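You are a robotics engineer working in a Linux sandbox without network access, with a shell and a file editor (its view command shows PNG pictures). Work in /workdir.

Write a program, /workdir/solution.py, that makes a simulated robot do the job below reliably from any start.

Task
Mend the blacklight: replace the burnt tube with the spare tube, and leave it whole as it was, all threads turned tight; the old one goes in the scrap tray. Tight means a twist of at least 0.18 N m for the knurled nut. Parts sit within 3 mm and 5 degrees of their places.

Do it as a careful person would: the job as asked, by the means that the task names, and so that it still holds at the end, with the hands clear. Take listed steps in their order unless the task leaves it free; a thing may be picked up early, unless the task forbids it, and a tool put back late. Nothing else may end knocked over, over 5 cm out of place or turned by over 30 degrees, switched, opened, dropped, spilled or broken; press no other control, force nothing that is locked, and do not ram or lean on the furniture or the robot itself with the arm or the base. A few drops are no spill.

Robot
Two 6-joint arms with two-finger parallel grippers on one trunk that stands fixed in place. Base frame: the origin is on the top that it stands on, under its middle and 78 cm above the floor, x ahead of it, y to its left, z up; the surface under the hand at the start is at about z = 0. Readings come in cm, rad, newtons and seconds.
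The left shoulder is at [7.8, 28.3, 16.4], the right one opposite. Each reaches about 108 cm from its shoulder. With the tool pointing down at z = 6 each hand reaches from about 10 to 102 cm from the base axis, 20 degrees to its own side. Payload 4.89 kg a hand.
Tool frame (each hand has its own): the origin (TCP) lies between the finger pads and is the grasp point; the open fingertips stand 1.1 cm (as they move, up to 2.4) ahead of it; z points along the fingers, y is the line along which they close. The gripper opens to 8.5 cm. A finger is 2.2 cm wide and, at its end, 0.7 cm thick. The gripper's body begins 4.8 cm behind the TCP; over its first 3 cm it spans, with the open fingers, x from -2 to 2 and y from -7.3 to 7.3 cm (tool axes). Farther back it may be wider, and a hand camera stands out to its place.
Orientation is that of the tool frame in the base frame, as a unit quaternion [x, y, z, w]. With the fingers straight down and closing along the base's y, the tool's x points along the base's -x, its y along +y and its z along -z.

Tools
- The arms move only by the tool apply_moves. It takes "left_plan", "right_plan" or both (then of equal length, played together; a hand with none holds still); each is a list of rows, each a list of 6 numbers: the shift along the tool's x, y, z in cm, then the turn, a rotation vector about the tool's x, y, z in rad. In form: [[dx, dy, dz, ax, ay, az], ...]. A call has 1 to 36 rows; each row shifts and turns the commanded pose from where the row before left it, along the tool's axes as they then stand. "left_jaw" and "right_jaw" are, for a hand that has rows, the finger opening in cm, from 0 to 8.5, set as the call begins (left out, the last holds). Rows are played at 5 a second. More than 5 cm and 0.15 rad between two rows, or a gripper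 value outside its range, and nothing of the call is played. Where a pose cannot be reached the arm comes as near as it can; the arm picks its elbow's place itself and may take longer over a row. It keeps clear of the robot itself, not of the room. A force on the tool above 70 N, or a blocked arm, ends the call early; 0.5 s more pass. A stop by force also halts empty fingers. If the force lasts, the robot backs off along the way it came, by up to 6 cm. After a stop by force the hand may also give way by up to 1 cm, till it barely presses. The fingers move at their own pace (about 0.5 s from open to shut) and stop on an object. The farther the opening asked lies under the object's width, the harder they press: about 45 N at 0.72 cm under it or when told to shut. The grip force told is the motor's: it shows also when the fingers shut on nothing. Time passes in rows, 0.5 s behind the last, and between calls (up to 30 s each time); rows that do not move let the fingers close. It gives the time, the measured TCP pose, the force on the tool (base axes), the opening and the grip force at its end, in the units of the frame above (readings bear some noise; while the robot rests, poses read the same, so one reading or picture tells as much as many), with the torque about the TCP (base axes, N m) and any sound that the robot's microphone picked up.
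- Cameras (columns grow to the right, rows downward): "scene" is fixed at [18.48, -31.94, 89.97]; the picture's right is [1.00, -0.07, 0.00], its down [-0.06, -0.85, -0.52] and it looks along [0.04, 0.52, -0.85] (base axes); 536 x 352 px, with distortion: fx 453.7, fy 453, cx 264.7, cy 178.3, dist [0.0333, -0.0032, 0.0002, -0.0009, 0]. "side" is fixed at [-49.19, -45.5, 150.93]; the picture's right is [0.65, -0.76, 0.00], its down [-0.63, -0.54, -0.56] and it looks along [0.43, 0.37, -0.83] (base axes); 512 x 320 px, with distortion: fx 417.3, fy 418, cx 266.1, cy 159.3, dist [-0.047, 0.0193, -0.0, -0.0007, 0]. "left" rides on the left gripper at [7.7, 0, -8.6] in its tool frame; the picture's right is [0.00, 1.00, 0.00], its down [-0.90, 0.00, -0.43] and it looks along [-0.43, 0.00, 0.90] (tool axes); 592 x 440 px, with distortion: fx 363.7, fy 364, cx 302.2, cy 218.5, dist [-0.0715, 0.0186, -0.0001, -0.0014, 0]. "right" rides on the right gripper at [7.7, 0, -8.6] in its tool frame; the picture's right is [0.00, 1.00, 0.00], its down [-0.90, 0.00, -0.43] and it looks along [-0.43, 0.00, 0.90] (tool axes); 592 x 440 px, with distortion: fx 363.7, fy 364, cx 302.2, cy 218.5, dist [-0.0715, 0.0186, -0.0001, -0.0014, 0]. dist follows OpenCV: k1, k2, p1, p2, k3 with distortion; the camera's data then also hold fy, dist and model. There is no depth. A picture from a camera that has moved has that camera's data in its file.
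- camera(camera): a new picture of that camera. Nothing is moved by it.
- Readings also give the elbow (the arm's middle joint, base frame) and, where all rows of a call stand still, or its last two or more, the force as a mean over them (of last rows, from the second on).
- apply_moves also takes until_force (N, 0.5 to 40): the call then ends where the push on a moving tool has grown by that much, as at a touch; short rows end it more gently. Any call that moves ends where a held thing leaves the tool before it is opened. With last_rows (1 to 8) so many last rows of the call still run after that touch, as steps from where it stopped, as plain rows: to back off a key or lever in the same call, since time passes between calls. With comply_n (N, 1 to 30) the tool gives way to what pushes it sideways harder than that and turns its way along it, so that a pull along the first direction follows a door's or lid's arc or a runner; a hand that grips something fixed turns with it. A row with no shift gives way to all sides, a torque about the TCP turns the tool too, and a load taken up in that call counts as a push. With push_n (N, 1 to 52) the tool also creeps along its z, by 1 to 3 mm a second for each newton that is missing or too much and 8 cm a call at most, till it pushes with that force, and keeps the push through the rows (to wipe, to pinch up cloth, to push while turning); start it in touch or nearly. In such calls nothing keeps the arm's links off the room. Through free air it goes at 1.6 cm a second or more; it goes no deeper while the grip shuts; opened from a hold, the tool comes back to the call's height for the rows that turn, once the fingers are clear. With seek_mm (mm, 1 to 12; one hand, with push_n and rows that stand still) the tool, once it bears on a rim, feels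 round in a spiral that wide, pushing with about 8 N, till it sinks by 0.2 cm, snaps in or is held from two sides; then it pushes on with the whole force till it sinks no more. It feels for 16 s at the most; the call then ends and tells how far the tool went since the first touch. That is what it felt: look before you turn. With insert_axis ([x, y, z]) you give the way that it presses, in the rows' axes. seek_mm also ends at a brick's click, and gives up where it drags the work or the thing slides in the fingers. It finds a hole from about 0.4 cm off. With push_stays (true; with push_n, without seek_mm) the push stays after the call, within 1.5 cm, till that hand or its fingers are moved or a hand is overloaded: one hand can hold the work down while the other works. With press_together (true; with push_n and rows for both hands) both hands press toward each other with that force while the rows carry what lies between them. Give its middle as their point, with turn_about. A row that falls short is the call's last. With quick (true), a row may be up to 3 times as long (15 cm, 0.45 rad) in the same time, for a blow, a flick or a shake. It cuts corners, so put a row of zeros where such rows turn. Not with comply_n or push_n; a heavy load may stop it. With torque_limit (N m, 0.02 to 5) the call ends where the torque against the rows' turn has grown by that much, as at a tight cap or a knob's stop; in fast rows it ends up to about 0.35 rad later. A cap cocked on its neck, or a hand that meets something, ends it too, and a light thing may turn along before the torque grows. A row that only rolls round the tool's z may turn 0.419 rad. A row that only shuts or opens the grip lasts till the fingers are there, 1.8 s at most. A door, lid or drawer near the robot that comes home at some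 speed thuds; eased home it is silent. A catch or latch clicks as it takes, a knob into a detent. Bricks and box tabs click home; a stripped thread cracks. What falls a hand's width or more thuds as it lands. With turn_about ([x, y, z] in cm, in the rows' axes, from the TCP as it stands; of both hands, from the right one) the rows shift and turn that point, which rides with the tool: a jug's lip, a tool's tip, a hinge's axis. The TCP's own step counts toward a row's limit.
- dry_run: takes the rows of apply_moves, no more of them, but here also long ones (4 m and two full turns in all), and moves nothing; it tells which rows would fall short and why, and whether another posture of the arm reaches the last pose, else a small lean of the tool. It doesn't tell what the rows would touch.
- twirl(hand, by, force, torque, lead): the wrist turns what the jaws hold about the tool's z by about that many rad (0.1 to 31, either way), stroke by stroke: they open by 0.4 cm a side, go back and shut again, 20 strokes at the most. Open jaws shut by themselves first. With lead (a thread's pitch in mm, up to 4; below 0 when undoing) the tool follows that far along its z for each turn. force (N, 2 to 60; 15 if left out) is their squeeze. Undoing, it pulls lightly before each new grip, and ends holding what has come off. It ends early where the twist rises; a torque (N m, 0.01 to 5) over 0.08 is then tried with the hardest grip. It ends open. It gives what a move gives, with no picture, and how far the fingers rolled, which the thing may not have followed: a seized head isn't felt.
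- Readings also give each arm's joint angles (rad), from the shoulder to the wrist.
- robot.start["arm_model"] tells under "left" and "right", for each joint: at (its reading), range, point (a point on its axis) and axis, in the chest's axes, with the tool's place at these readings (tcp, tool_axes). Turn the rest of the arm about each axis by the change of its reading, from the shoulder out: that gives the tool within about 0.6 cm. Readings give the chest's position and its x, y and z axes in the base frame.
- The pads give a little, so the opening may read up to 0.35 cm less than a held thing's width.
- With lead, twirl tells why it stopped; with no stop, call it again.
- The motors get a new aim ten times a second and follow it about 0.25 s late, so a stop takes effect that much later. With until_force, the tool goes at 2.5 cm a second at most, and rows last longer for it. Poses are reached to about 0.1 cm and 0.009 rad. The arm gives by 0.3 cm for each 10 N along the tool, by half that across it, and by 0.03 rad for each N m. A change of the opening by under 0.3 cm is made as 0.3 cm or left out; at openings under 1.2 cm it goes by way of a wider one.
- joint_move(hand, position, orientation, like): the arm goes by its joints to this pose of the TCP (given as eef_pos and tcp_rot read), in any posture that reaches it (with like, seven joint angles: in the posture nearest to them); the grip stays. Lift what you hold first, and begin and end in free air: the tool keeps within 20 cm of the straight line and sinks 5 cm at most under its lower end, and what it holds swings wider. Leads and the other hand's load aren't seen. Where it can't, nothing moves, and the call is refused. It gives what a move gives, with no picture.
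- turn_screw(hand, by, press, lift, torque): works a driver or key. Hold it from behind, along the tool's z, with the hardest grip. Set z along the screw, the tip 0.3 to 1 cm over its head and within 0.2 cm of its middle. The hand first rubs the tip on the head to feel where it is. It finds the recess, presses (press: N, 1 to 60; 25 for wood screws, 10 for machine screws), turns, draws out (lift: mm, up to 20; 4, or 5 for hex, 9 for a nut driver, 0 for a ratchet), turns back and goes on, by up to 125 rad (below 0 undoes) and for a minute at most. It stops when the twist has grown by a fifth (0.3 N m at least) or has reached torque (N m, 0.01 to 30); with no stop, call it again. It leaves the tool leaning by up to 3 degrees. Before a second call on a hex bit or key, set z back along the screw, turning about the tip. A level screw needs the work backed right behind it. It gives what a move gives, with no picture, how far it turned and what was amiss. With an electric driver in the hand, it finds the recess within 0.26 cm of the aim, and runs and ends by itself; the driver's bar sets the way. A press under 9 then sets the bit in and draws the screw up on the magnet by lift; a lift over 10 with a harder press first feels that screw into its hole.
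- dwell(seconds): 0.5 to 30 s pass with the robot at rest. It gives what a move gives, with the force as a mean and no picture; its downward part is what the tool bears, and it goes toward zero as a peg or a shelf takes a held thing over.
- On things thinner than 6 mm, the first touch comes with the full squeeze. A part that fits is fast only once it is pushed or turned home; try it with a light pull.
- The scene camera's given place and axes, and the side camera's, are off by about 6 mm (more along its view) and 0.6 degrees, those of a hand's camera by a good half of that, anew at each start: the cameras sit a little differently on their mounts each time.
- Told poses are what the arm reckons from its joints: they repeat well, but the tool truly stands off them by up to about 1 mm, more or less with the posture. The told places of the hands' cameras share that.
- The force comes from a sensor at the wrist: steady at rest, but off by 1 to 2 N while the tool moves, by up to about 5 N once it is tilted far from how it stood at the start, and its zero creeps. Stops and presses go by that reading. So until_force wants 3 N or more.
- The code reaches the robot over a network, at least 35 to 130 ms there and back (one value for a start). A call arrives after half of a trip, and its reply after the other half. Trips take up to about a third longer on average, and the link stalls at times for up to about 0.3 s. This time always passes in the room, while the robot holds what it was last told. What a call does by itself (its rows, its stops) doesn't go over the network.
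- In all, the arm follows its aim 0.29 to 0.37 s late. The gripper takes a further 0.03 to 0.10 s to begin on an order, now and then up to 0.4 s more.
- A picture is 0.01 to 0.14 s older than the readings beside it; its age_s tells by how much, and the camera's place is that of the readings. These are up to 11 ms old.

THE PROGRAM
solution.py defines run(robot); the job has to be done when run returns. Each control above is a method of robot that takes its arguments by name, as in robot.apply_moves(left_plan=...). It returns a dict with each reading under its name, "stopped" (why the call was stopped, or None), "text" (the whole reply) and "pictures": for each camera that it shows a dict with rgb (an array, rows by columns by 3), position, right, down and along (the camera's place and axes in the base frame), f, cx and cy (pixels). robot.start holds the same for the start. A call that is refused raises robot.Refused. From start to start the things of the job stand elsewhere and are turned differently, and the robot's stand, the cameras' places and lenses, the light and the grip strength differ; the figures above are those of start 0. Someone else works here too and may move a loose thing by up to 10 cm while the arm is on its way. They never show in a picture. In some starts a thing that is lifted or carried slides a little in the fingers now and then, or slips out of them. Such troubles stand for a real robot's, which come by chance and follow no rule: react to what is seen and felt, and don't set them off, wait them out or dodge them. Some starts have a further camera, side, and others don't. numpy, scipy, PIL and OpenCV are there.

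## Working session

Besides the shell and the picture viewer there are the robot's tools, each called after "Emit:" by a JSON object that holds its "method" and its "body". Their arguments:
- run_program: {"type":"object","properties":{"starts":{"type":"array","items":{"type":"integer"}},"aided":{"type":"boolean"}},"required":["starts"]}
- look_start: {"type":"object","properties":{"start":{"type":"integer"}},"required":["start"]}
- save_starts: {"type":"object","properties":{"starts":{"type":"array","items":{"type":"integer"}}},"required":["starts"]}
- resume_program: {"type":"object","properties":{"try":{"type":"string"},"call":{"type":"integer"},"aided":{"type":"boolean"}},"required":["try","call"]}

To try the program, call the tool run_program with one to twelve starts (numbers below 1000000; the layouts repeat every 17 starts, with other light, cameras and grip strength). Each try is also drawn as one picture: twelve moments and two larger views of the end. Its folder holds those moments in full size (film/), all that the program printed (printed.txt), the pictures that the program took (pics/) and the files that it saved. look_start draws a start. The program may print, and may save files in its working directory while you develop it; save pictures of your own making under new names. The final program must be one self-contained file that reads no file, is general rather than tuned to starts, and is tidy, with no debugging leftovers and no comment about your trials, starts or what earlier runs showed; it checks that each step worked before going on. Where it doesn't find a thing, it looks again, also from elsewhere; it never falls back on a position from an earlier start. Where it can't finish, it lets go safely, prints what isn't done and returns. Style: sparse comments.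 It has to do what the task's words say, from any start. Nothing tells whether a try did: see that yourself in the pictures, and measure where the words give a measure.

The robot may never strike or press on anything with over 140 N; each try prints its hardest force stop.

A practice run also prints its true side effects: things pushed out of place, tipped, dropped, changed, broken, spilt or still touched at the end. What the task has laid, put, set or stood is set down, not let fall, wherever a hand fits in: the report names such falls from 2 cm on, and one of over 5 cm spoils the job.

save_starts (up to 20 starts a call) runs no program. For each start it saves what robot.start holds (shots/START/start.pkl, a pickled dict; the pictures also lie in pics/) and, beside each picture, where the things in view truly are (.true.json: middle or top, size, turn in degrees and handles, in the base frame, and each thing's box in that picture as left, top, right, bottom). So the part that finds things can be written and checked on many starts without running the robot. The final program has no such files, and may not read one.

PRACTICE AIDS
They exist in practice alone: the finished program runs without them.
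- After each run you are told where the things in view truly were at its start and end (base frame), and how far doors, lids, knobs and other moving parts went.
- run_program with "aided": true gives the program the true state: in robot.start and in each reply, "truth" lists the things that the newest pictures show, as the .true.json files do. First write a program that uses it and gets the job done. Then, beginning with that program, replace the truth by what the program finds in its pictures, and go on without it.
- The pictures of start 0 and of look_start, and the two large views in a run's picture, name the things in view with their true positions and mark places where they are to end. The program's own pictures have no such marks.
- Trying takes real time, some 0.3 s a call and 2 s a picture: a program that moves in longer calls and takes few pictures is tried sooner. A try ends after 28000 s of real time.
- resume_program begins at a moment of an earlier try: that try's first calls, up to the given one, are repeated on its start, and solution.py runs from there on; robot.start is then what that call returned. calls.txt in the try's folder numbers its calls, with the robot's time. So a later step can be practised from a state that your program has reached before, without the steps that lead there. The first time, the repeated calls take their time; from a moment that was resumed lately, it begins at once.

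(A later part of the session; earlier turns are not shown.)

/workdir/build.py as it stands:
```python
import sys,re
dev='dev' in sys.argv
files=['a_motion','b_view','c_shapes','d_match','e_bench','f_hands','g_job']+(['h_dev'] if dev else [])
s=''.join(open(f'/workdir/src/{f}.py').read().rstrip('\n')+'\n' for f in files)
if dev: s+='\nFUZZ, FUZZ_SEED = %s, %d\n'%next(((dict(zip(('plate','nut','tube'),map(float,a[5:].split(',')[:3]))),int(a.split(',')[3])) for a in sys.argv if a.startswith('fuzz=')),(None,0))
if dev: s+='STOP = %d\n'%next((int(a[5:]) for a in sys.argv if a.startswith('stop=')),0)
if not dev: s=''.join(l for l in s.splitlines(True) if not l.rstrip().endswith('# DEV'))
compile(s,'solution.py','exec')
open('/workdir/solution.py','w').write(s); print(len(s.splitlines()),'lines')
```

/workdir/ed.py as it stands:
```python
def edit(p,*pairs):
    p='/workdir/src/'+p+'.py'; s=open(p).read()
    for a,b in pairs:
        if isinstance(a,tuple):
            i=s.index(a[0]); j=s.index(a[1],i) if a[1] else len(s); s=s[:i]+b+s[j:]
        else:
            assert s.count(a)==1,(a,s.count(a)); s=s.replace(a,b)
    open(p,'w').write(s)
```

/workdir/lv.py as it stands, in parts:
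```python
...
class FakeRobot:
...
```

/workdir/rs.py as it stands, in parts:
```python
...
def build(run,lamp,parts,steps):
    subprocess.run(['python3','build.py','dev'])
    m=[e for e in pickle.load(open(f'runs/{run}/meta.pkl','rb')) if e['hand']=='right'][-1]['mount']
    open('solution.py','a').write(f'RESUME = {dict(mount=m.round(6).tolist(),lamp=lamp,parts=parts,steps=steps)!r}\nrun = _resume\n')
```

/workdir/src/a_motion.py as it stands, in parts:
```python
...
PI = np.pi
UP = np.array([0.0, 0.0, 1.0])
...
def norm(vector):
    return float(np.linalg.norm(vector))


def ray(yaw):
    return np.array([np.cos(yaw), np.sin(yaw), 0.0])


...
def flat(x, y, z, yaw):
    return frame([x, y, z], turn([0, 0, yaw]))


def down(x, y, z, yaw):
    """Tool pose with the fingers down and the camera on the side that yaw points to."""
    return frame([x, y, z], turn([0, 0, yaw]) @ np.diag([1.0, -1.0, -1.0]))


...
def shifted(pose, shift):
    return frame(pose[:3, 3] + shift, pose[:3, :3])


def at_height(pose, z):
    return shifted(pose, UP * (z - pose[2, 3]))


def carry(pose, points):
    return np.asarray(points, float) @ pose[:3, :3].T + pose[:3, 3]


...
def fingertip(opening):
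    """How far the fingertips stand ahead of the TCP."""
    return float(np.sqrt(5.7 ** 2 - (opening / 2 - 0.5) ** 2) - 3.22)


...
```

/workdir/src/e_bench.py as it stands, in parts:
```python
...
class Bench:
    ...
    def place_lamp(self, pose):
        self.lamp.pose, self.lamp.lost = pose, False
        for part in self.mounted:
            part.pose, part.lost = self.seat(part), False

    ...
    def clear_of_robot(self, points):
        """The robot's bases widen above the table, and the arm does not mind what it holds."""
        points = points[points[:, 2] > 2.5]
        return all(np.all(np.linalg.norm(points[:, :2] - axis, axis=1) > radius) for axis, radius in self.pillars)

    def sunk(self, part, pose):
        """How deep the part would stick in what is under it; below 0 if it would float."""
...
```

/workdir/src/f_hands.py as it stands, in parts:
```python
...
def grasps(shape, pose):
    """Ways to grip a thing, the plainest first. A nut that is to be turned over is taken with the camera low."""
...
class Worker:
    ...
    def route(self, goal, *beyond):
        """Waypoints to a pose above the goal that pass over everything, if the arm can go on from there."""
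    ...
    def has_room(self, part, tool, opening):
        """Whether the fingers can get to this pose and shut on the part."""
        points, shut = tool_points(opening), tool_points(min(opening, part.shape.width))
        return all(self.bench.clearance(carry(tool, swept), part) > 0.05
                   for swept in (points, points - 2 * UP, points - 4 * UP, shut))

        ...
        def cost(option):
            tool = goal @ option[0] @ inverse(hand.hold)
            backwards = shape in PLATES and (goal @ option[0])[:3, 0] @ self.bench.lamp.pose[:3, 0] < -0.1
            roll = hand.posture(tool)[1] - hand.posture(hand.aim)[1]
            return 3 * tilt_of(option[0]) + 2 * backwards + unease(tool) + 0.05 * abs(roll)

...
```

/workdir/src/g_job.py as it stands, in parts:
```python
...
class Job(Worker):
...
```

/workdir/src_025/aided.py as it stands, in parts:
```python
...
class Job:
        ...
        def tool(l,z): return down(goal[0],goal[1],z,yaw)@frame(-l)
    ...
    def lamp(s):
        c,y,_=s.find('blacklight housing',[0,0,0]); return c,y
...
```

```bash
cd /workdir; cut -c1-190 runs/037_start10/log.txt | grep -v "refresh\|leaflet" | head -80
```

```text
 404.6    mv r [11.41 16.39 19.98] y-90 e[ 0.01  0.05 -0.01] F[ 0.1  1.4 -0.2] T[-0.18  0.05 -0.02] o1.28 g0.1  
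 408.7    mv r [22.06 15.18 40.02] y0 e[0.   0.03 0.  ] F[0.   0.81 0.1 ] T[-0.16 -0.01  0.  ] o8.51 g0.0  
 408.7 STEP fit the spare tube
 412.1    mv r [14.04 17.63 25.98] y0 e[ 0.03  0.02 -0.01] F[ 0.19  1.66 -0.58] T[-0.22  0.09  0.01] o8.51 g0.1  
 412.1 search failed spare tube
 421.8    mv r [14.06 17.63 25.98] y180 e[ 0.05  0.02 -0.02] F[0.18 1.19 0.07] T[-0.14  0.01  0.01] o8.51 g0.1  
 421.8 search spare tube #3 ok e0.60 c0.83 s1.00 at [ 8.97 17.63  2.15] y-89.9 t1.4
 421.8 NO GRASP spare tube
 437.5    mv r [22.01 14.9  40.02] y-0 e[-0.03 -0.03  0.01] F[0.33 0.24 0.51] T[-0.09  0.01  0.01] o8.51 g0.1  
 440.7    mv r [ 9.   17.63 15.98] y-0 e[ 0.02 -0.   -0.01] F[-0.28  1.25 -0.2 ] T[-0.18  0.03  0.03] o8.51 g0.0  
 440.7 track spare tube #5 ok e0.55 c0.85 s1.00 at [ 9.   17.62  1.97] y-90.9 t1.2
 440.7 DRAG spare tube [-0.01  3.    0.  ]
 443.1    mv r [ 8.98 17.62  8.3 ] y-0 e[-0.01  0.   -0.02] F[0.  1.2 0.1] T[-0.18  0.01  0.01] o0.0 g30.4  
 446.6    mv r [ 9.05 17.61  4.88] y-0 e[ 0.05 -0.01  0.  ] F[0.5 0.6 0.5] T[-0.08  0.09  0.01] o0.0 g31.4 STOP stopped in row 14 (right hand): the force on the tool changed by as much as wa
 453.6    mv r [ 9.01 20.67  4.85] y-0 e[ 0.02  0.05 -0.03] F[0.7 0.1 6.5] T[-0.04  0.    0.  ] o0.0 g27.9  
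 455.2    mv r [ 9.04 20.69 15.85] y-0 e[ 0.   -0.   -0.01] F[0.4 0.6 0.3] T[-0.09  0.07 -0.01] o0.0 g30.7  
 458.0    mv r [13.92 20.64 25.91] y-0 e[-0.04  0.01 -0.05] F[ 0.46 -0.15  0.45] T[-0.02  0.04 -0.02] o8.51 g0.0  
 458.0 search failed spare tube
 466.7    mv r [13.96 20.6  25.98] y-180 e[-0.02 -0.01 -0.02] F[-0.24  0.96 -0.11] T[-0.13 -0.06 -0.01] o8.51 g0.1  
 466.7 search spare tube #7 ok e0.63 c0.76 s1.00 at [ 9.03 19.96  1.94] y-90.3 t3.2
 466.7 NO GRASP spare tube
 481.1    mv r [22.09 14.9  39.96] y0 e[ 0.   -0.02 -0.02] F[0.23 0.17 0.52] T[-0.13  0.09 -0.01] o8.51 g0.0  
 483.8    mv r [13.98 19.95 26.  ] y0 e[-0.01 -0.   -0.  ] F[-0.13  1.16  0.12] T[-0.02  0.01  0.  ] o8.51 g0.0  
 483.8 search failed spare tube
 492.8    mv r [14.03 20.   26.  ] y-180 e[0.02 0.04 0.  ] F[0.45 0.79 0.07] T[-0.09  0.08  0.02] o8.51 g0.1  
 492.8 search spare tube #10 ok e0.62 c0.83 s1.00 at [ 9.04 19.83  2.01] y-89.9 t2.6
 492.8 NO GRASP spare tube
 507.7    mv r [22.02 14.97 40.  ] y0 e[-0.03  0.01 -0.01] F[0.37 0.65 0.52] T[-0.2   0.08  0.  ] o8.51 g0.1  
 510.4    mv r [14.02 19.88 25.98] y0 e[ 0.02  0.04 -0.02] F[0.14 1.28 0.03] T[-0.12  0.09  0.  ] o8.51 g0.0  
 510.4 search failed spare tube
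 519.5    mv r [14.03 19.88 25.98] y180 e[ 0.02  0.04 -0.02] F[ 0.06  1.07 -0.12] T[-0.15 -0.03  0.01] o8.51 g0.1  
 519.5 search failed spare tube
 529.2    mv r [16.04 19.85 25.96] y0 e[-0.    0.02 -0.03] F[0.03 1.02 0.01] T[-0.19 -0.01  0.  ] o8.51 g0.0  
 529.2 search failed spare tube
 538.5    mv r [14.01 19.82 25.98] y-180 e[ 0.01 -0.01 -0.02] F[ 0.24  0.58 -0.08] T[-0.05  0.07 -0.01] o8.51 g0.1  
 538.5 search spare tube #15 ok e0.63 c0.83 s1.00 at [ 9.04 19.85  1.99] y-90.1 t1.2
 538.5 NO GRASP spare tube
 554.4    mv r [22.05 14.96 39.99] y0 e[-0.02  0.   -0.01] F[-0.02  0.68  0.24] T[-0.22 -0.02  0.  ] o8.51 g0.0  
 557.0    mv r [13.98 19.84 26.01] y0 e[-0.02 -0.01  0.01] F[ 0.09  1.29 -0.48] T[-0.09  0.03  0.01] o8.51 g0.1  
 557.0 search failed spare tube
 565.7    mv r [13.98 19.84 26.01] y-180 e[-0.02 -0.01  0.01] F[0.07 0.67 0.03] T[-0.16  0.05  0.02] o8.51 g0.0  
 565.7 search failed spare tube
 574.5    mv r [16.03 19.85 25.98] y0 e[-0.01  0.   -0.02] F[-0.17  0.75 -0.22] T[-0.12 -0.09 -0.01] o8.51 g0.2  
 574.5 search failed spare tube
 583.0    mv r [14.   19.84 25.98] y-180 e[ 0.   -0.01 -0.02] F[ 0.53  0.61 -0.05] T[-0.11  0.15  0.  ] o8.51 g0.0  
 583.0 search failed spare tube
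 591.5    mv r [14.   19.84 32.99] y0 e[-0.   -0.01 -0.01] F[-0.14  0.87  0.09] T[-0.2   0.03  0.01] o8.51 g0.0  
 591.5 search failed spare tube
 604.0    mv r [14.   19.84 32.96] y-180 e[ 0.   -0.01 -0.04] F[ 0.11  0.89 -0.07] T[-0.13  0.02  0.01] o8.51 g0.1  
 604.0 search failed spare tube
 617.4    mv r [26.02 14.94 40.94] y0 e[ 0.01 -0.   -0.04] F[0.5  0.46 0.12] T[-0.11 -0.01 -0.01] o8.51 g0.2  
 617.4 search spare tube #23 ok e0.49 c0.52 s1.00 at [ 13.83 -15.52   0.8 ] y90.3 t0.0
 617.4 track scrap tray #23 ok e0.57 c0.99 s0.71 at [ 20.12 -13.49   1.3 ] y-89.7 t0.0
 617.4 track burnt tube #23 BAD e0.41 c0.76 s1.00 at [ 19.89 -13.92   1.2 ] y-90.3 t0.0
 617.4 search burnt tube #23 ok e0.46 c0.77 s1.00 at [ 19.88 -13.95   1.2 ] y89.8 t0.0
 617.4 NO GRASP spare tube
 641.0    mv r [22.03 14.96 40.  ] y0 e[-0.03  0.01 -0.  ] F[-0.1   1.36 -0.62] T[-0.21  0.01  0.  ] o8.51 g0.1  
 644.9    mv r [ 13.83 -15.56  16.  ] y0 e[-0.   -0.03 -0.01] F[ 0.18  0.03 -0.48] T[-0.12  0.02  0.01] o8.51 g0.1  
 644.9 track spare tube #25 BAD e0.35 c0.52 s1.00 at [ 13.72 -15.63   0.8 ] y-90.2 t0.0
 648.8    mv r [ 13.84 -15.57  16.  ] y-180 e[ 0.   -0.04 -0.  ] F[0.03 1.   0.04] T[-0.15 -0.02  0.02] o8.51 g0.2  
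 648.8 track spare tube #26 BAD e0.28 c0.51 s1.00 at [ 13.83 -15.59   0.8 ] y-90.5 t0.0
 652.8    mv r [ 14.85 -15.55  25.97] y0 e[ 0.01 -0.02 -0.02] F[-0.18  0.49  0.4 ] T[-0.18  0.02 -0.01] o8.51 g0.1  
 652.8 search failed spare tube
 661.9    mv r [ 14.   -15.5   25.93] y-180 e[-0.    0.02 -0.06] F[0.45 0.58 0.01] T[-0.06  0.13  0.01] o8.51 g0.0  
 661.9 search failed spare tube
 670.9    mv r [ 20.88 -15.57  26.  ] y-0 e[ 0.04 -0.04 -0.  ] F[0.27 0.58 0.01] T[-0.1  -0.05  0.  ] o8.51 g0.1  
 670.9 search failed spare tube
 680.3    mv r [ 14.02 -15.54  26.  ] y-180 e[ 0.02 -0.02 -0.  ] F[-0.44  0.73 -0.04] T[-0.1   0.06 -0.01] o8.51 g0.1  
 680.3 search failed spare tube
 689.6    mv r [ 14.84 -15.55  33.02] y0 e[ 0.   -0.02  0.02] F[-0.16  0.09  0.44] T[-0.08  0.    0.  ] o8.51 g0.1  
 689.6 search failed spare tube
 703.5    mv r [ 14.03 -15.47  32.98] y-180 e[ 0.02  0.05 -0.02] F[-0.03  0.63  0.14] T[-0.05  0.04  0.01] o8.51 g0.0  
 703.5 search spare tube #32 ok e0.53 c0.54 s0.90 at [18.76 12.09  0.8 ] y89.7 t0.0
 703.5 NO GRASP spare tube
 724.7    mv r [22.09 14.93 39.97] y0 e[ 0.01 -0.02 -0.02] F[-0.32  0.89  0.63] T[-0.08 -0.06 -0.02] o8.51 g0.1  
 727.9    mv r [18.78 12.1  15.98] y0 e[ 0.01  0.01 -0.02] F[-0.19  1.15 -0.31] T[-0.13 -0.09  0.  ] o8.51 g0.1  
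 727.9 track spare tube #34 BAD e0.29 c0.44 s1.00 at [18.89 12.    0.8 ] y-95.3 t0.0
 731.8    mv r [18.8  12.09 15.98] y180 e[ 0.03 -0.   -0.02] F[-0.11  0.74  0.45] T[-0.12 -0.05  0.  ] o8.51 g0.2  
 731.8 track spare tube #35 BAD e0.25 c0.34 s1.00 at [18.82 11.12  0.8 ] y-91.6 t0.0
 735.7    mv r [19.77 12.08 25.94] y0 e[ 0.01 -0.01 -0.05] F[-0.57  0.31 -0.01] T[-0.1  -0.06  0.01] o8.51 g0.1  
```

```bash
cd /workdir; grep -h "track spare tube\|track burnt tube" runs/029_*/log.txt runs/030_*/log.txt | cut -c1-150 | head -24; cat > t62.py <<'E'
from t30 import *
w=Job(FakeRobot()); b=w.bench; w.use=lambda h: setattr(w,'hand',h); R=np.radians
b.place_lamp(flat(13.07,14.95,0,-PI/2)); b.mounted.clear()
for p in b.parts[3:]: p.lost=True
p=b.spare; p.lost=False
print(b.lamp.shape.bulk)
for y in (19.9,21,22,22.5,23):
  for x in (9.0,9.1):
    p.pose=flat(x,y,1.6,-PI/2)
    g=[g for g in grasps(p.shape,p.pose) if w.has_room(p,g.tool,g.opening)]
    print(x,y,[[int(w.has_room(p,down(x+d,y,2.4+fingertip(0)+.1,yaw),0)) for d in (0,-.3,-.6)] for yaw in (0,PI/2)],len(g),g and (g[0].cost.round(1),g[0].opening,g[0].tool[:3,3].round(1),g[0].tool[:3,2].round(2)))
E
python3 t62.py
```

```text
 858.0 track burnt tube #126 ok e0.55 c0.85 s1.00 at [ 25.05 -28.95   0.8 ] y-90.3 t0.0 ERR [ 0.05  0.05 -0.4 ] -0.3 tt1
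 862.1 track burnt tube #127 ok e0.55 c0.69 s1.00 at [ 24.98 -28.89   1.2 ] y-89.9 t0.0 ERR [-0.02  0.11  0.  ] 0.1 tt1
 868.0 track spare tube #128 ok e0.64 c0.81 s1.00 at [23.6  30.17  0.8 ] y-175.7 t0.0 ERR [ 0.    0.07 -0.3 ] 0.3 tt3
1168.0 track burnt tube #172 ok e0.58 c0.70 s1.00 at [ 25.   -28.89   1.2 ] y-89.7 t0.0 ERR [-0.    0.11  0.  ] 0.3 tt1
 857.2 track burnt tube #109 ok e0.58 c0.85 s1.00 at [ 19.92 -23.99   1.2 ] y-90.9 t0.0 ERR [-0.08  0.01  0.  ] -0.9 tt0
 861.3 track burnt tube #110 ok e0.51 c0.59 s1.00 at [ 19.94 -23.97   1.2 ] y-90.3 t0.0 ERR [-0.06  0.03  0.  ] -0.3 tt0
 875.9 track spare tube #111 ok e0.66 c0.81 s1.00 at [ 8.11 26.41  0.8 ] y-168.4 t0.0 ERR [0.01 0.01 0.  ] -0.4 tt0
1173.9 track burnt tube #153 ok e0.51 c0.65 s1.00 at [ 19.93 -23.94   1.2 ] y-90.4 t0.0 ERR [-0.07  0.06  0.  ] -0.4 tt0
 788.8 track burnt tube #109 ok e0.61 c0.85 s1.00 at [ 20.07 -24.18   1.2 ] y-90.1 t0.0 ERR [ 0.07 -0.08  0.  ] -0.1 tt0
 793.1 track burnt tube #110 ok e0.52 c0.66 s1.00 at [ 20.13 -24.16   1.2 ] y-89.9 t0.0 ERR [ 0.13 -0.06  0.  ] 0.1 tt0
 819.3 track spare tube #111 ok e0.74 c0.62 s0.62 at [ 9.42 29.56  0.8 ] y-12.4 t0.0 ERR [ 0.12 -0.04  0.  ] 0.6 tt0
 841.9 track spare tube #114 ok e0.74 c0.74 s0.60 at [14.86 22.02  0.8 ] y-0.1 t0.0 ERR [0.06 0.02 0.  ] -0.1 tt0
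 848.3 track spare tube #115 ok e0.59 c0.81 s1.00 at [14.92 21.98  0.8 ] y-0.4 t0.0 ERR [ 0.12 -0.02  0.  ] -0.4 tt0
1135.9 track burnt tube #155 ok e0.49 c0.63 s1.00 at [ 20.14 -24.2    1.2 ] y-89.8 t0.0 ERR [ 0.14 -0.1   0.  ] 0.2 tt0
 762.8 track burnt tube #104 ok e0.58 c0.85 s1.00 at [ 20.12 -13.9    1.2 ] y-90.0 t0.0 ERR [ 0.12 -0.    0.  ] -0.0 tt0
 766.2 track burnt tube #105 ok e0.55 c0.68 s1.00 at [ 20.1 -13.9   1.2] y-89.5 t0.0 ERR [ 0.1 -0.   0. ] 0.5 tt0
 771.4 track spare tube #106 ok e0.67 c0.81 s1.00 at [ 3.25 21.44  0.8 ] y-89.5 t0.0 ERR [0.05 0.04 0.  ] 0.5 tt0
1100.3 track burnt tube #154 ok e0.56 c0.70 s1.00 at [ 20.07 -13.89   1.2 ] y-89.4 t0.0 ERR [0.07 0.01 0.  ] 0.6 tt0
 381.2 track burnt tube #46 ok e0.59 c0.85 s1.00 at [ 20.03 -14.03   1.24] y-90.5 t1.1
 386.0 track burnt tube #47 ok e0.49 c0.65 s1.00 at [ 20.04 -13.99   1.2 ] y-90.3 t0.0
 391.6 track spare tube #48 ok e0.59 c0.81 s1.00 at [ 3.23 21.33  0.8 ] y-89.7 t0.0
 436.7 track spare tube #53 BAD e0.54 c0.41 s1.00 at [ 9.02 17.7   2.03] y-89.8 t2.0
 468.3 track spare tube #57 BAD e0.51 c0.27 s1.00 at [ 8.89 17.78  1.6 ] y-90.0 t0.0
 499.4 track spare tube #61 BAD e0.55 c0.36 s1.00 at [ 9.01 17.67  1.96] y-89.8 t2.1
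[array([[-11.8,  -4.8,   0. ],
       [ 11.8,   4.8,   0.8]]), array([[-9.3, -0.3,  0. ],
       [-8.7,  0.3,  7.7]]), array([[ 8.7, -0.3,  0. ],
       [ 9.3,  0.3,  7.7]]), array([[-10.36,  -2.89,   0.8 ],
       [ -7.78,   2.89,   4.6 ]]), array([[-10.36,  -2.89,   0.8 ],
       [ 10.36,  -2.51,   4.6 ]]), array([[ 7.78, -2.89,  0.8 ],
       [10.36,  2.89,  4.6 ]]), array([[-10.36,   2.51,   0.8 ],
       [ 10.36,   2.89,   4.6 ]])]
9.0 19.9 [[1, 1, 1], [0, 1, 1]] 7 (np.float64(2.8), 3.4, array([ 9. , 28.2,  3.4]), array([ 0.  , -0.78, -0.62]))
9.1 19.9 [[0, 1, 1], [0, 0, 1]] 7 (np.float64(2.8), 3.4, array([ 9.1, 28.2,  3.4]), array([ 0.  , -0.78, -0.62]))
9.0 21 [[1, 1, 1], [0, 1, 1]] 83 (np.float64(1.2), 3.4, array([ 9. , 27. ,  3.5]), array([ 0.,  0., -1.]))
9.1 21 [[0, 1, 1], [0, 0, 1]] 83 (np.float64(1.2), 3.4, array([ 9.1, 27. ,  3.5]), array([ 0.,  0., -1.]))
9.0 22 [[1, 1, 1], [0, 1, 1]] 188 (np.float64(0.9), 3.4, array([ 9. , 26.5,  3.5]), array([ 0.,  0., -1.]))
9.1 22 [[0, 1, 1], [0, 0, 1]] 186 (np.float64(0.9), 3.4, array([ 9.1, 26.5,  3.5]), array([ 0.,  0., -1.]))
9.0 22.5 [[1, 1, 1], [0, 1, 1]] 198 (np.float64(0.9), 3.4, array([ 9. , 27. ,  3.5]), array([ 0.,  0., -1.]))
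9.1 22.5 [[0, 1, 1], [0, 0, 1]] 198 (np.float64(0.9), 3.4, array([ 9.1, 27. ,  3.5]), array([ 0.,  0., -1.]))
9.0 23 [[1, 1, 1], [0, 1, 1]] 217 (np.float64(0.9), 3.4, array([ 9. , 27.5,  3.5]), array([ 0.,  0., -1.]))
9.1 23 [[0, 1, 1], [0, 0, 1]] 217 (np.float64(0.9), 3.4, array([ 9.1, 27.5,  3.5]), array([ 0.,  0., -1.]))
```

```bash
cd /workdir; cat > /tmp/e.py <<'E'
from ed import edit
edit('f_hands',('''            tool = down(*planned[:3, 3] + UP * (top + fingertip(0) + 0.1), yaw)
            if self.has_room(part, tool, 0) and self.route(at_height(tool, 16), tool, shifted(tool, shift)):''','''            tools = (down(*planned[:3, 3] + UP * (top + fingertip(0) + 0.1) + aside * ray(yaw), yaw)
                     for aside in (0, 0.4, -0.4))
            tool = next((tool for tool in tools if self.has_room(part, tool, 0)), None)
            if tool is not None and self.route(at_height(tool, 16), tool, shifted(tool, shift)):'''))
E
PYTHONPATH=. python3 /tmp/e.py;  python3 -c "from rs import build; build('030_start10',(13.07,14.95),{1:(20.1,-14,1.3,-90,False),3:(20,-14,1.2,-90,False),4:(9,17.6,9.6,-90,True),5:(22.6,15,2.1,-90,False),6:(22.6,15,1.25,-90,False),7:(22.6,15,.4,-90,False),8:(28.6,-2.4,.8,0,False),9:(20.9,29.2,.8,0,False)},(7,8))"
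```

```text
2140 lines
```

Emit:
{"method": "resume_program", "body": {"try": "030_start10", "call": 227, "aided": true}}

```text
start 10: the program ran to its end; ended at 579 s after 85 calls; force stops 0; side effects: sw tube is still touched; picture: runs/038_start10/film.png
truly, at the start (base frame, cm): tube guard middle [13.0, 15.0, 5.0], turned -90.0 degrees; filter pane middle [13.0, 15.0, 5.8], turned -90.0 degrees; lamp bezel middle [13.0, 15.0, 6.7], turned -90.0 degrees; spare tube middle [3.2, 21.4, 0.8], turned 90.0 degrees; knurled nut middle [13.0, 24.0, 7.9], turned -90.0 degrees; knurled nut middle [13.0, 6.0, 7.9], turned -90.0 degrees; scrap top [20.0, -14.0, 0.4], turned -90.0 degrees; tube cradle middle [21.0, 43.0, 1.1], turned -90.0 degrees; leaflet middle [36.6, 21.8, 13.3], turned -91.0 degrees
truly, at the end (base frame, cm): 
stopped there is no room to set the spare tube down
```

```bash
cd /workdir; cut -c1-230 runs/038_start10/log.txt | grep -v "refresh\|leaflet" | sed -n 14,70p
```

```text
 447.0    mv r [ 9.06 17.61  6.98] y-0 e[ 0.03 -0.01 -0.  ] F[0.  0.5 0.8] T[-0.04  0.03 -0.01] o0.0 g30.5 STOP stopped in row 7 (right hand): the force on the tool changed by as much as was asked; the 
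 454.0    mv r [ 9.04 20.67  4.86] y-0 e[0. 0. 0.] F[0.8 0.6 4.5] T[-0.15  0.07 -0.01] o0.0 g28.0 STOP 
 455.6    mv r [ 9.06 20.71 15.9 ] y-0 e[-0.    0.   -0.01] F[ 0.3  0.9 -0.7] T[-0.13  0.06  0.01] o0.0 g30.4  
 458.4    mv r [14.   20.64 25.98] y-0 e[-0.    0.01 -0.01] F[0.75 0.57 0.1 ] T[-0.09  0.12 -0.02] o8.51 g0.1  
 458.4 search failed spare tube
 467.5    mv r [13.99 20.64 25.93] y-180 e[-0.01  0.01 -0.05] F[-0.45  0.5  -0.23] T[-0.04 -0.07 -0.01] o8.51 g0.1  
 467.5 search spare tube #7 ok e0.66 c0.84 s1.00 at [ 8.99 19.16  2.04] y89.9 t0.1
 467.5 NO GRASP spare tube
 482.8    mv r [22.04 14.88 40.05] y0 e[-0.01 -0.03  0.04] F[0.01 0.37 0.23] T[-0.15  0.03  0.  ] o8.51 g0.1  
 486.1    mv r [ 8.94 19.18 15.99] y0 e[-0.03  0.01 -0.01] F[ 0.19  1.3  -0.2 ] T[-0.1   0.11  0.  ] o8.51 g0.1  
 486.1 track spare tube #9 ok e0.50 c0.74 s1.00 at [ 8.93 18.96  1.6 ] y-90.5 t0.0
 486.1 DRAG spare tube [0. 3. 0.]
 488.0    mv r [ 8.92 18.95  7.92] y0 e[-0.01 -0.01 -0.02] F[0.3 0.6 0.4] T[-0.1   0.04 -0.02] o0.0 g25.5  
 491.2    mv r [ 8.95 18.98  4.86] y0 e[0.02 0.02 0.  ] F[0.3 0.7 0.4] T[-0.08  0.03  0.04] o0.0 g25.5 STOP stopped in row 13 (right hand): the force on the tool changed by as much as was asked; the
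 498.2    mv r [ 8.94 22.03  4.88] y0 e[0.   0.01 0.  ] F[0.3 0.5 2.1] T[-0.06  0.05  0.02] o0.0 g25.6  
 499.9    mv r [ 8.95 22.06 15.89] y0 e[ 0.01  0.01 -0.06] F[ 0.2  0.8 -0.1] T[-0.11  0.04 -0.01] o0.0 g25.5  
 502.7    mv r [14.   21.94 25.94] y0 e[-0.   -0.01 -0.04] F[0.15 0.39 0.24] T[-0.1   0.02 -0.02] o8.51 g0.1  
 502.7 search failed spare tube
 511.2    mv r [14.   21.95 25.91] y-180 e[-0.   -0.01 -0.07] F[-0.09  0.9  -0.14] T[-0.14 -0.02  0.  ] o8.51 g0.1  
 511.2 search spare tube #11 ok e0.80 c0.98 s1.00 at [ 9.2  21.53  0.8 ] y87.8 t0.0
 511.2    dry r [ 9.45 28.18  2.93] z[-0.01 -0.3  -0.96] y-92 n17 'right hand would fall short: row 14, 15, 16, 17 (row 14: the arm would meet the other arm; short by 1.2 cm and 0.122 rad; no clear posture reaches the last pose fr
 511.2    dry r [ 9.45 28.18  2.93] z[-0.01 -0.3  -0.96] y-92 n24 'right hand would fall short: row 21, 22, 23, 24 (row 21: the arm would meet the other arm; short by 2.1 cm and 0.0 rad; no clear posture reaches the last pose from
 511.2    dry r [ 9.16 28.24  3.07] z[ 0.11 -0.3  -0.95] y-94 n17 'right hand would fall short: row 13, 14, 15, 16, 17 (row 13: the arm would meet the other arm; short by 0.8 cm and 0.07 rad; no clear posture reaches the last pose
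 511.2    dry r [ 9.16 28.24  3.07] z[ 0.11 -0.3  -0.95] y-94 n24 'right hand would fall short: row 21, 22, 23, 24 (row 21: the arm would meet the other arm; short by 3.4 cm and 0.0 rad; no clear posture reaches the last pose from
 511.2    dry r [ 9.75 28.22  3.07] z[-0.14 -0.29 -0.95] y-90 n18 'right hand would fall short: row 16, 17, 18 (row 16: the arm would meet the other arm; short by 3.8 cm and 0.0 rad; no clear posture reaches the last pose from her
 511.2    dry r [ 9.75 28.22  3.07] z[-0.14 -0.29 -0.95] y-90 n24 'right hand would fall short: row 21, 22, 23, 24 (row 21: the arm would meet the other arm; short by 0.4 cm and 0.0 rad; no clear posture reaches the last pose from
 511.2    dry r [ 9.75 28.22  3.07] z[-0.14 -0.29 -0.95] y90 n18 'right hand would fall short: row 12, 13, 14, 15, 16, 17, 18 (row 12: the arm would meet the other arm; short by 0.8 cm and 0.087 rad; no clear posture reaches the l
 511.2    dry r [ 9.75 28.22  3.07] z[-0.14 -0.29 -0.95] y90 n24 'right hand would fall short: row 21, 22, 23, 24 (row 21: the arm would meet the other arm; short by 2.1 cm and 0.0 rad; no clear posture reaches the last pose from 
 511.2    dry r [ 8.82 28.31  3.18] z[ 0.23 -0.31 -0.92] y-97 n17 'right hand would fall short: row 13, 14, 15, 16, 17 (row 13: the arm would meet the other arm; short by 1.2 cm and 0.122 rad; no clear posture reaches the last pos
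 511.2    dry r [ 8.82 28.31  3.18] z[ 0.23 -0.31 -0.92] y-97 n24 'right hand would fall short: row 20, 21, 22, 23, 24 (row 20: the arm would meet the other arm; short by 0.5 cm and 0.0 rad; no clear posture reaches the last pose 
 511.2 NO GRASP spare tube
 526.4    mv r [22.05 14.98 39.94] y0 e[-0.02  0.02 -0.05] F[0.12 0.52 0.66] T[-0.19 -0.01  0.  ] o8.51 g0.1  
 529.7    mv r [ 8.8  21.53 15.97] y-2 e[-0.   -0.   -0.02] F[-0.17  0.97  0.01] T[-0.03  0.09  0.02] o8.51 g0.0  
 529.7 track spare tube #13 BAD e0.43 c0.63 s1.00 at [ 9.25 21.29  1.6 ] y-90.2 t0.0
 533.5    mv r [ 8.79 21.52 15.95] y178 e[-0.01 -0.01 -0.04] F[0.43 0.6  0.19] T[-0.09  0.11 -0.02] o8.51 g0.2  
 533.5 track spare tube #14 ok e0.58 c0.74 s1.00 at [ 9.26 21.23  1.79] y-90.2 t0.0
 533.5 DRAG spare tube [0.11 3.   0.  ]
 535.5    mv r [ 8.85 21.28  8.12] y178 e[-0.01  0.03 -0.02] F[ 0.6  0.6 -0.2] T[-0.07  0.1   0.02] o0.0 g24.5  
 538.8    mv r [ 8.87 21.3   4.88] y178 e[ 0.01  0.06 -0.  ] F[-0.2  0.6  0.4] T[-0.1   0.    0.01] o0.0 g25.0 STOP stopped in row 13 (right hand): the force on the tool changed by as much as was asked; the
 545.8    mv r [ 8.97 24.34  4.88] y178 e[-0.01  0.1  -0.  ] F[ 0.8 -0.3  7.5] T[-0.13 -0.01  0.01] o0.0 g27.6  
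 547.4    mv r [ 8.99 24.34 15.77] y178 e[ 0.    0.   -0.02] F[-0.5  0.9 -0.2] T[-0.13 -0.05  0.  ] o0.0 g24.8  
 551.6    mv r [13.98 24.24 25.93] y-0 e[-0.02  0.01 -0.03] F[0.12 0.72 0.23] T[-0.16  0.02  0.  ] o8.51 g0.1  
 551.6 search failed spare tube
 559.9    mv r [13.99 24.24 26.02] y-180 e[-0.    0.01  0.01] F[-0.25  0.49 -0.51] T[-0.08 -0.04 -0.02] o8.51 g0.1  
 559.9 search spare tube #16 ok e0.73 c0.99 s1.00 at [ 9.25 23.82  1.6 ] y87.1 t0.0
 559.9 grasp spare tube right 0.605 3.400 [ 3.   -0.    1.92]
 569.0    mv r [ 9.4  26.83 14.  ] y-93 e[-0.01  0.    0.  ] F[ 0.1   0.98 -0.6 ] T[-0.04  0.04  0.01] o3.44 g0.0  
 569.0 track spare tube #17 ok e0.72 c0.54 s0.78 at [ 9.36 23.68  1.6 ] y-90.6 t0.0
 570.9    mv r [ 9.38 26.68  6.55] y-91 e[-0.01 -0.    0.02] F[0.3 0.7 0.4] T[-0.1   0.07  0.  ] o3.44 g0.2  
 573.3    mv r [ 9.38 26.71  3.48] y-91 e[-0.01  0.02 -0.03] F[0.9 0.7 0.8] T[-0.11  0.15  0.01] o3.44 g0.1  
 574.8    mv r [ 9.38 26.7   3.48] y-91 e[-0.01  0.01 -0.03] F[0.25 0.62 1.08] T[-0.09  0.02  0.  ] o1.57 g17.4  
 576.0    mv r [ 9.37 26.67  3.97] y-91 e[-0.02 -0.02 -0.03] F[ 0.   0.8 -0.6] T[-0.12  0.01  0.  ] o1.57 g17.7  
 577.2    mv r [ 9.41 26.49  3.97] y-91 e[-0.02 -0.   -0.03] F[-0.2  0.9 -0.2] T[-0.14 -0.01  0.01] o1.57 g17.9 STOP stopped in row 3 (right hand): the force on the tool changed by as much as was asked; the 
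 578.8    mv r [ 9.44 26.51 11.46] y-91 e[0. 0. 0.] F[ 0.   1.  -0.2] T[-0.16  0.03  0.  ] o1.57 g17.5  
 578.8 hold spare tube #18 ok e0.81 c0.69 s0.38 at [ 9.44 23.57  9.63] y-90.8 t0.9 rel [ 2.94 -0.04  1.83]
 578.8 LAY HANDY spare tube
 578.8 TROUBLE there is no room to set the spare tube down
```

```bash
cd /workdir; grep -n "clear_of_robot" src/[a-g]_*.py; cat > /tmp/e.py <<'E'
from ed import edit
edit('e_bench',(('    def clear_of_robot(self, points):','    def sunk('),'''    def robot_gap(self, points):
        """The robot's bases widen above the table, and the arm does not mind what it holds."""
        points = points[points[:, 2] > 2.5, :2]
        return min(np.linalg.norm(points - axis, axis=1).min(initial=99) - radius for axis, radius in self.pillars)

'''))
edit('f_hands',('''        points = np.vstack([tool, load])
        return all(''','''        points, least = np.vstack([tool, load]), min(0, self.bench.robot_gap(carry(self.hand.aim, load)) - 0.2)
        return all('''),('and self.bench.clear_of_robot(carry(pose, load)) for pose in poses)','and self.bench.robot_gap(carry(pose, load)) > least for pose in poses)'),
('if bench.clear_of_robot(carry(shifted(hand.aim, away * distance + UP * 5), load)):','if bench.robot_gap(carry(shifted(hand.aim, away * distance + UP * 5), load)) > 0:'))
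E
PYTHONPATH=. python3 /tmp/e.py; sed -n '/def robot_gap/,/def survey/p' src/e_bench.py | head -12; python3 -c "from rs import build; build('030_start10',(13.07,14.95),{1:(20.1,-14,1.3,-90,False),3:(20,-14,1.2,-90,False),4:(9,17.6,9.6,-90,True),5:(22.6,15,2.1,-90,False),6:(22.6,15,1.25,-90,False),7:(22.6,15,.4,-90,False),8:(28.6,-2.4,.8,0,False),9:(20.9,29.2,.8,0,False)},(7,8))"
```

```text
src/e_bench.py:145:    def clear_of_robot(self, points):
src/f_hands.py:207:                   and self.bench.clear_of_robot(carry(pose, load)) for pose in poses)
src/f_hands.py:411:            if bench.clear_of_robot(carry(shifted(hand.aim, away * distance + UP * 5), load)):
    def robot_gap(self, points):
        """The robot's bases widen above the table, and the arm does not mind what it holds."""
        points = points[points[:, 2] > 2.5, :2]
        return min(np.linalg.norm(points - axis, axis=1).min(initial=99) - radius for axis, radius in self.pillars)

    def sunk(self, part, pose):
        """How deep the part would stick in what is under it; below 0 if it would float."""
        points = carry(pose, filled(box(*(part.shape.size[:2] / 2 - 0.35), [-part.shape.height / 2] * 2), 0.35))
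        ground = np.zeros(len(points))
        for other in self.others(part):
            local = carry(inverse(other.pose), points)[:, :2]
            for low, high in other.shape.bulk:
2140 lines
```

Emit:
{"method": "resume_program", "body": {"try": "030_start10", "call": 227, "aided": true}}

```text
start 10: the program ran to its end; ended at 668 s after 137 calls; force stops 0; side effects: none; picture: runs/039_start10/film.png
truly, at the start (base frame, cm): tube guard middle [13.0, 15.0, 5.0], turned -90.0 degrees; filter pane middle [13.0, 15.0, 5.8], turned -90.0 degrees; lamp bezel middle [13.0, 15.0, 6.7], turned -90.0 degrees; spare tube middle [3.2, 21.4, 0.8], turned 90.0 degrees; knurled nut middle [13.0, 24.0, 7.9], turned -90.0 degrees; knurled nut middle [13.0, 6.0, 7.9], turned -90.0 degrees; scrap top [20.0, -14.0, 0.4], turned -90.0 degrees; tube cradle middle [21.0, 43.0, 1.1], turned -90.0 degrees; leaflet middle [36.6, 21.8, 13.3], turned -91.0 degrees
truly, at the end (base frame, cm):
```

```bash
cd /workdir; cut -c1-170 runs/039_start10/log.txt | grep -v "refresh\|leaflet\|  mv \|  dry " | tail -32
```

```text
 489.7 DRAG spare tube [0. 3. 0.]
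 507.5 search failed spare tube
 515.9 search spare tube #12 ok e0.84 c0.95 s1.00 at [ 9.13 20.39  0.81] y89.8 t0.0
 515.9 NO GRASP spare tube
 532.6 track spare tube #14 BAD e0.33 c0.50 s1.00 at [ 9.4  20.53  1.6 ] y-89.7 t0.0
 536.5 track spare tube #15 BAD e0.52 c0.52 s1.00 at [ 9.38 20.55  1.6 ] y-90.2 t0.0
 540.4 search failed spare tube
 549.0 search spare tube #17 ok e0.89 c0.96 s1.00 at [ 9.12 20.58  0.81] y89.9 t0.0
 549.0 NO GRASP spare tube
 566.1 track spare tube #19 BAD e0.35 c0.49 s1.00 at [ 9.38 20.52  1.6 ] y-89.6 t0.0
 570.0 track spare tube #20 ok e0.58 c0.71 s1.00 at [ 9.39 21.74  1.6 ] y-90.1 t0.0
 570.0 DRAG spare tube [0.01 3.   0.  ]
 587.8 search failed spare tube
 596.7 search spare tube #22 ok e0.73 c0.99 s1.00 at [ 9.26 23.75  1.6 ] y87.2 t0.0
 596.7 grasp spare tube right 0.605 3.400 [ 3.   -0.    1.92]
 605.9 track spare tube #23 ok e0.63 c0.54 s0.88 at [ 9.37 24.09  1.6 ] y-90.6 t0.0
 615.7 hold spare tube #24 ok e0.81 c0.69 s0.38 at [ 9.47 23.67  9.61] y-90.9 t0.9 rel [ 2.93 -0.03  1.87]
 615.7 LAY HANDY spare tube
 618.0 hold spare tube #25 ok e0.48 c0.69 s0.46 at [ 3.49 17.81  4.62] y-89.8 t0.0 rel [ 2.73 -0.07  2.05]
 625.7 track spare tube #26 ok e0.69 c0.54 s0.78 at [ 3.35 17.28  0.8 ] y-90.2 t0.0
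 625.7 grasp spare tube right 0.000 3.400 [ 0.   -0.    1.92]
 627.9 track spare tube #27 ok e0.63 c0.81 s1.00 at [ 3.32 17.19  0.8 ] y-90.3 t0.0
 635.1 hold spare tube #28 ok e0.66 c0.92 s0.52 at [ 3.36 17.14  4.74] y-90.5 t2.3 rel [ 0.03 -0.04  2.  ]
 637.6 hold spare tube #29 ok e0.66 c0.90 s0.53 at [13.06 14.99  9.54] y-90.1 t0.5 rel [ 0.   -0.02  1.96]
 637.6 lamp blacklight #29 ok e0.88 c0.97 s0.45 at [13.09 14.98  0.  ] y-90.4 t0.0
 639.5 hold spare tube #30 ok e0.64 c0.92 s0.48 at [13.05 14.97  5.67] y-90.5 t0.8 rel [0.02 0.01 1.79]
 639.5 lamp blacklight #30 ok e0.82 c0.85 s0.39 at [13.07 14.98  0.  ] y-90.5 t0.0
 641.4 hold spare tube #31 ok e0.63 c0.92 s0.53 at [13.06 14.97  5.5 ] y-90.7 t0.8 rel [0.02 0.02 1.8 ]
 641.4 lamp blacklight #31 ok e0.83 c0.79 s0.39 at [13.09 14.94  0.  ] y-90.5 t0.0
 663.5 snapped spare tube True 2.693
 668.0 lamp blacklight #32 ok e0.94 c0.97 s0.53 at [13.11 14.93  0.  ] y-90.5 t0.0
 668.0 seated? spare tube #32 ok e0.61 c0.81 s1.00 at [13.1  14.86  3.45] y-90.4 t0.4 rel [ 0.06 -0.01  0.25]
```

```bash
cd /workdir; rm -rf src_039; cp -r src src_039; python3 build.py dev fuzz=0.15,0.4,0.5,12
```

```text
2140 lines
```

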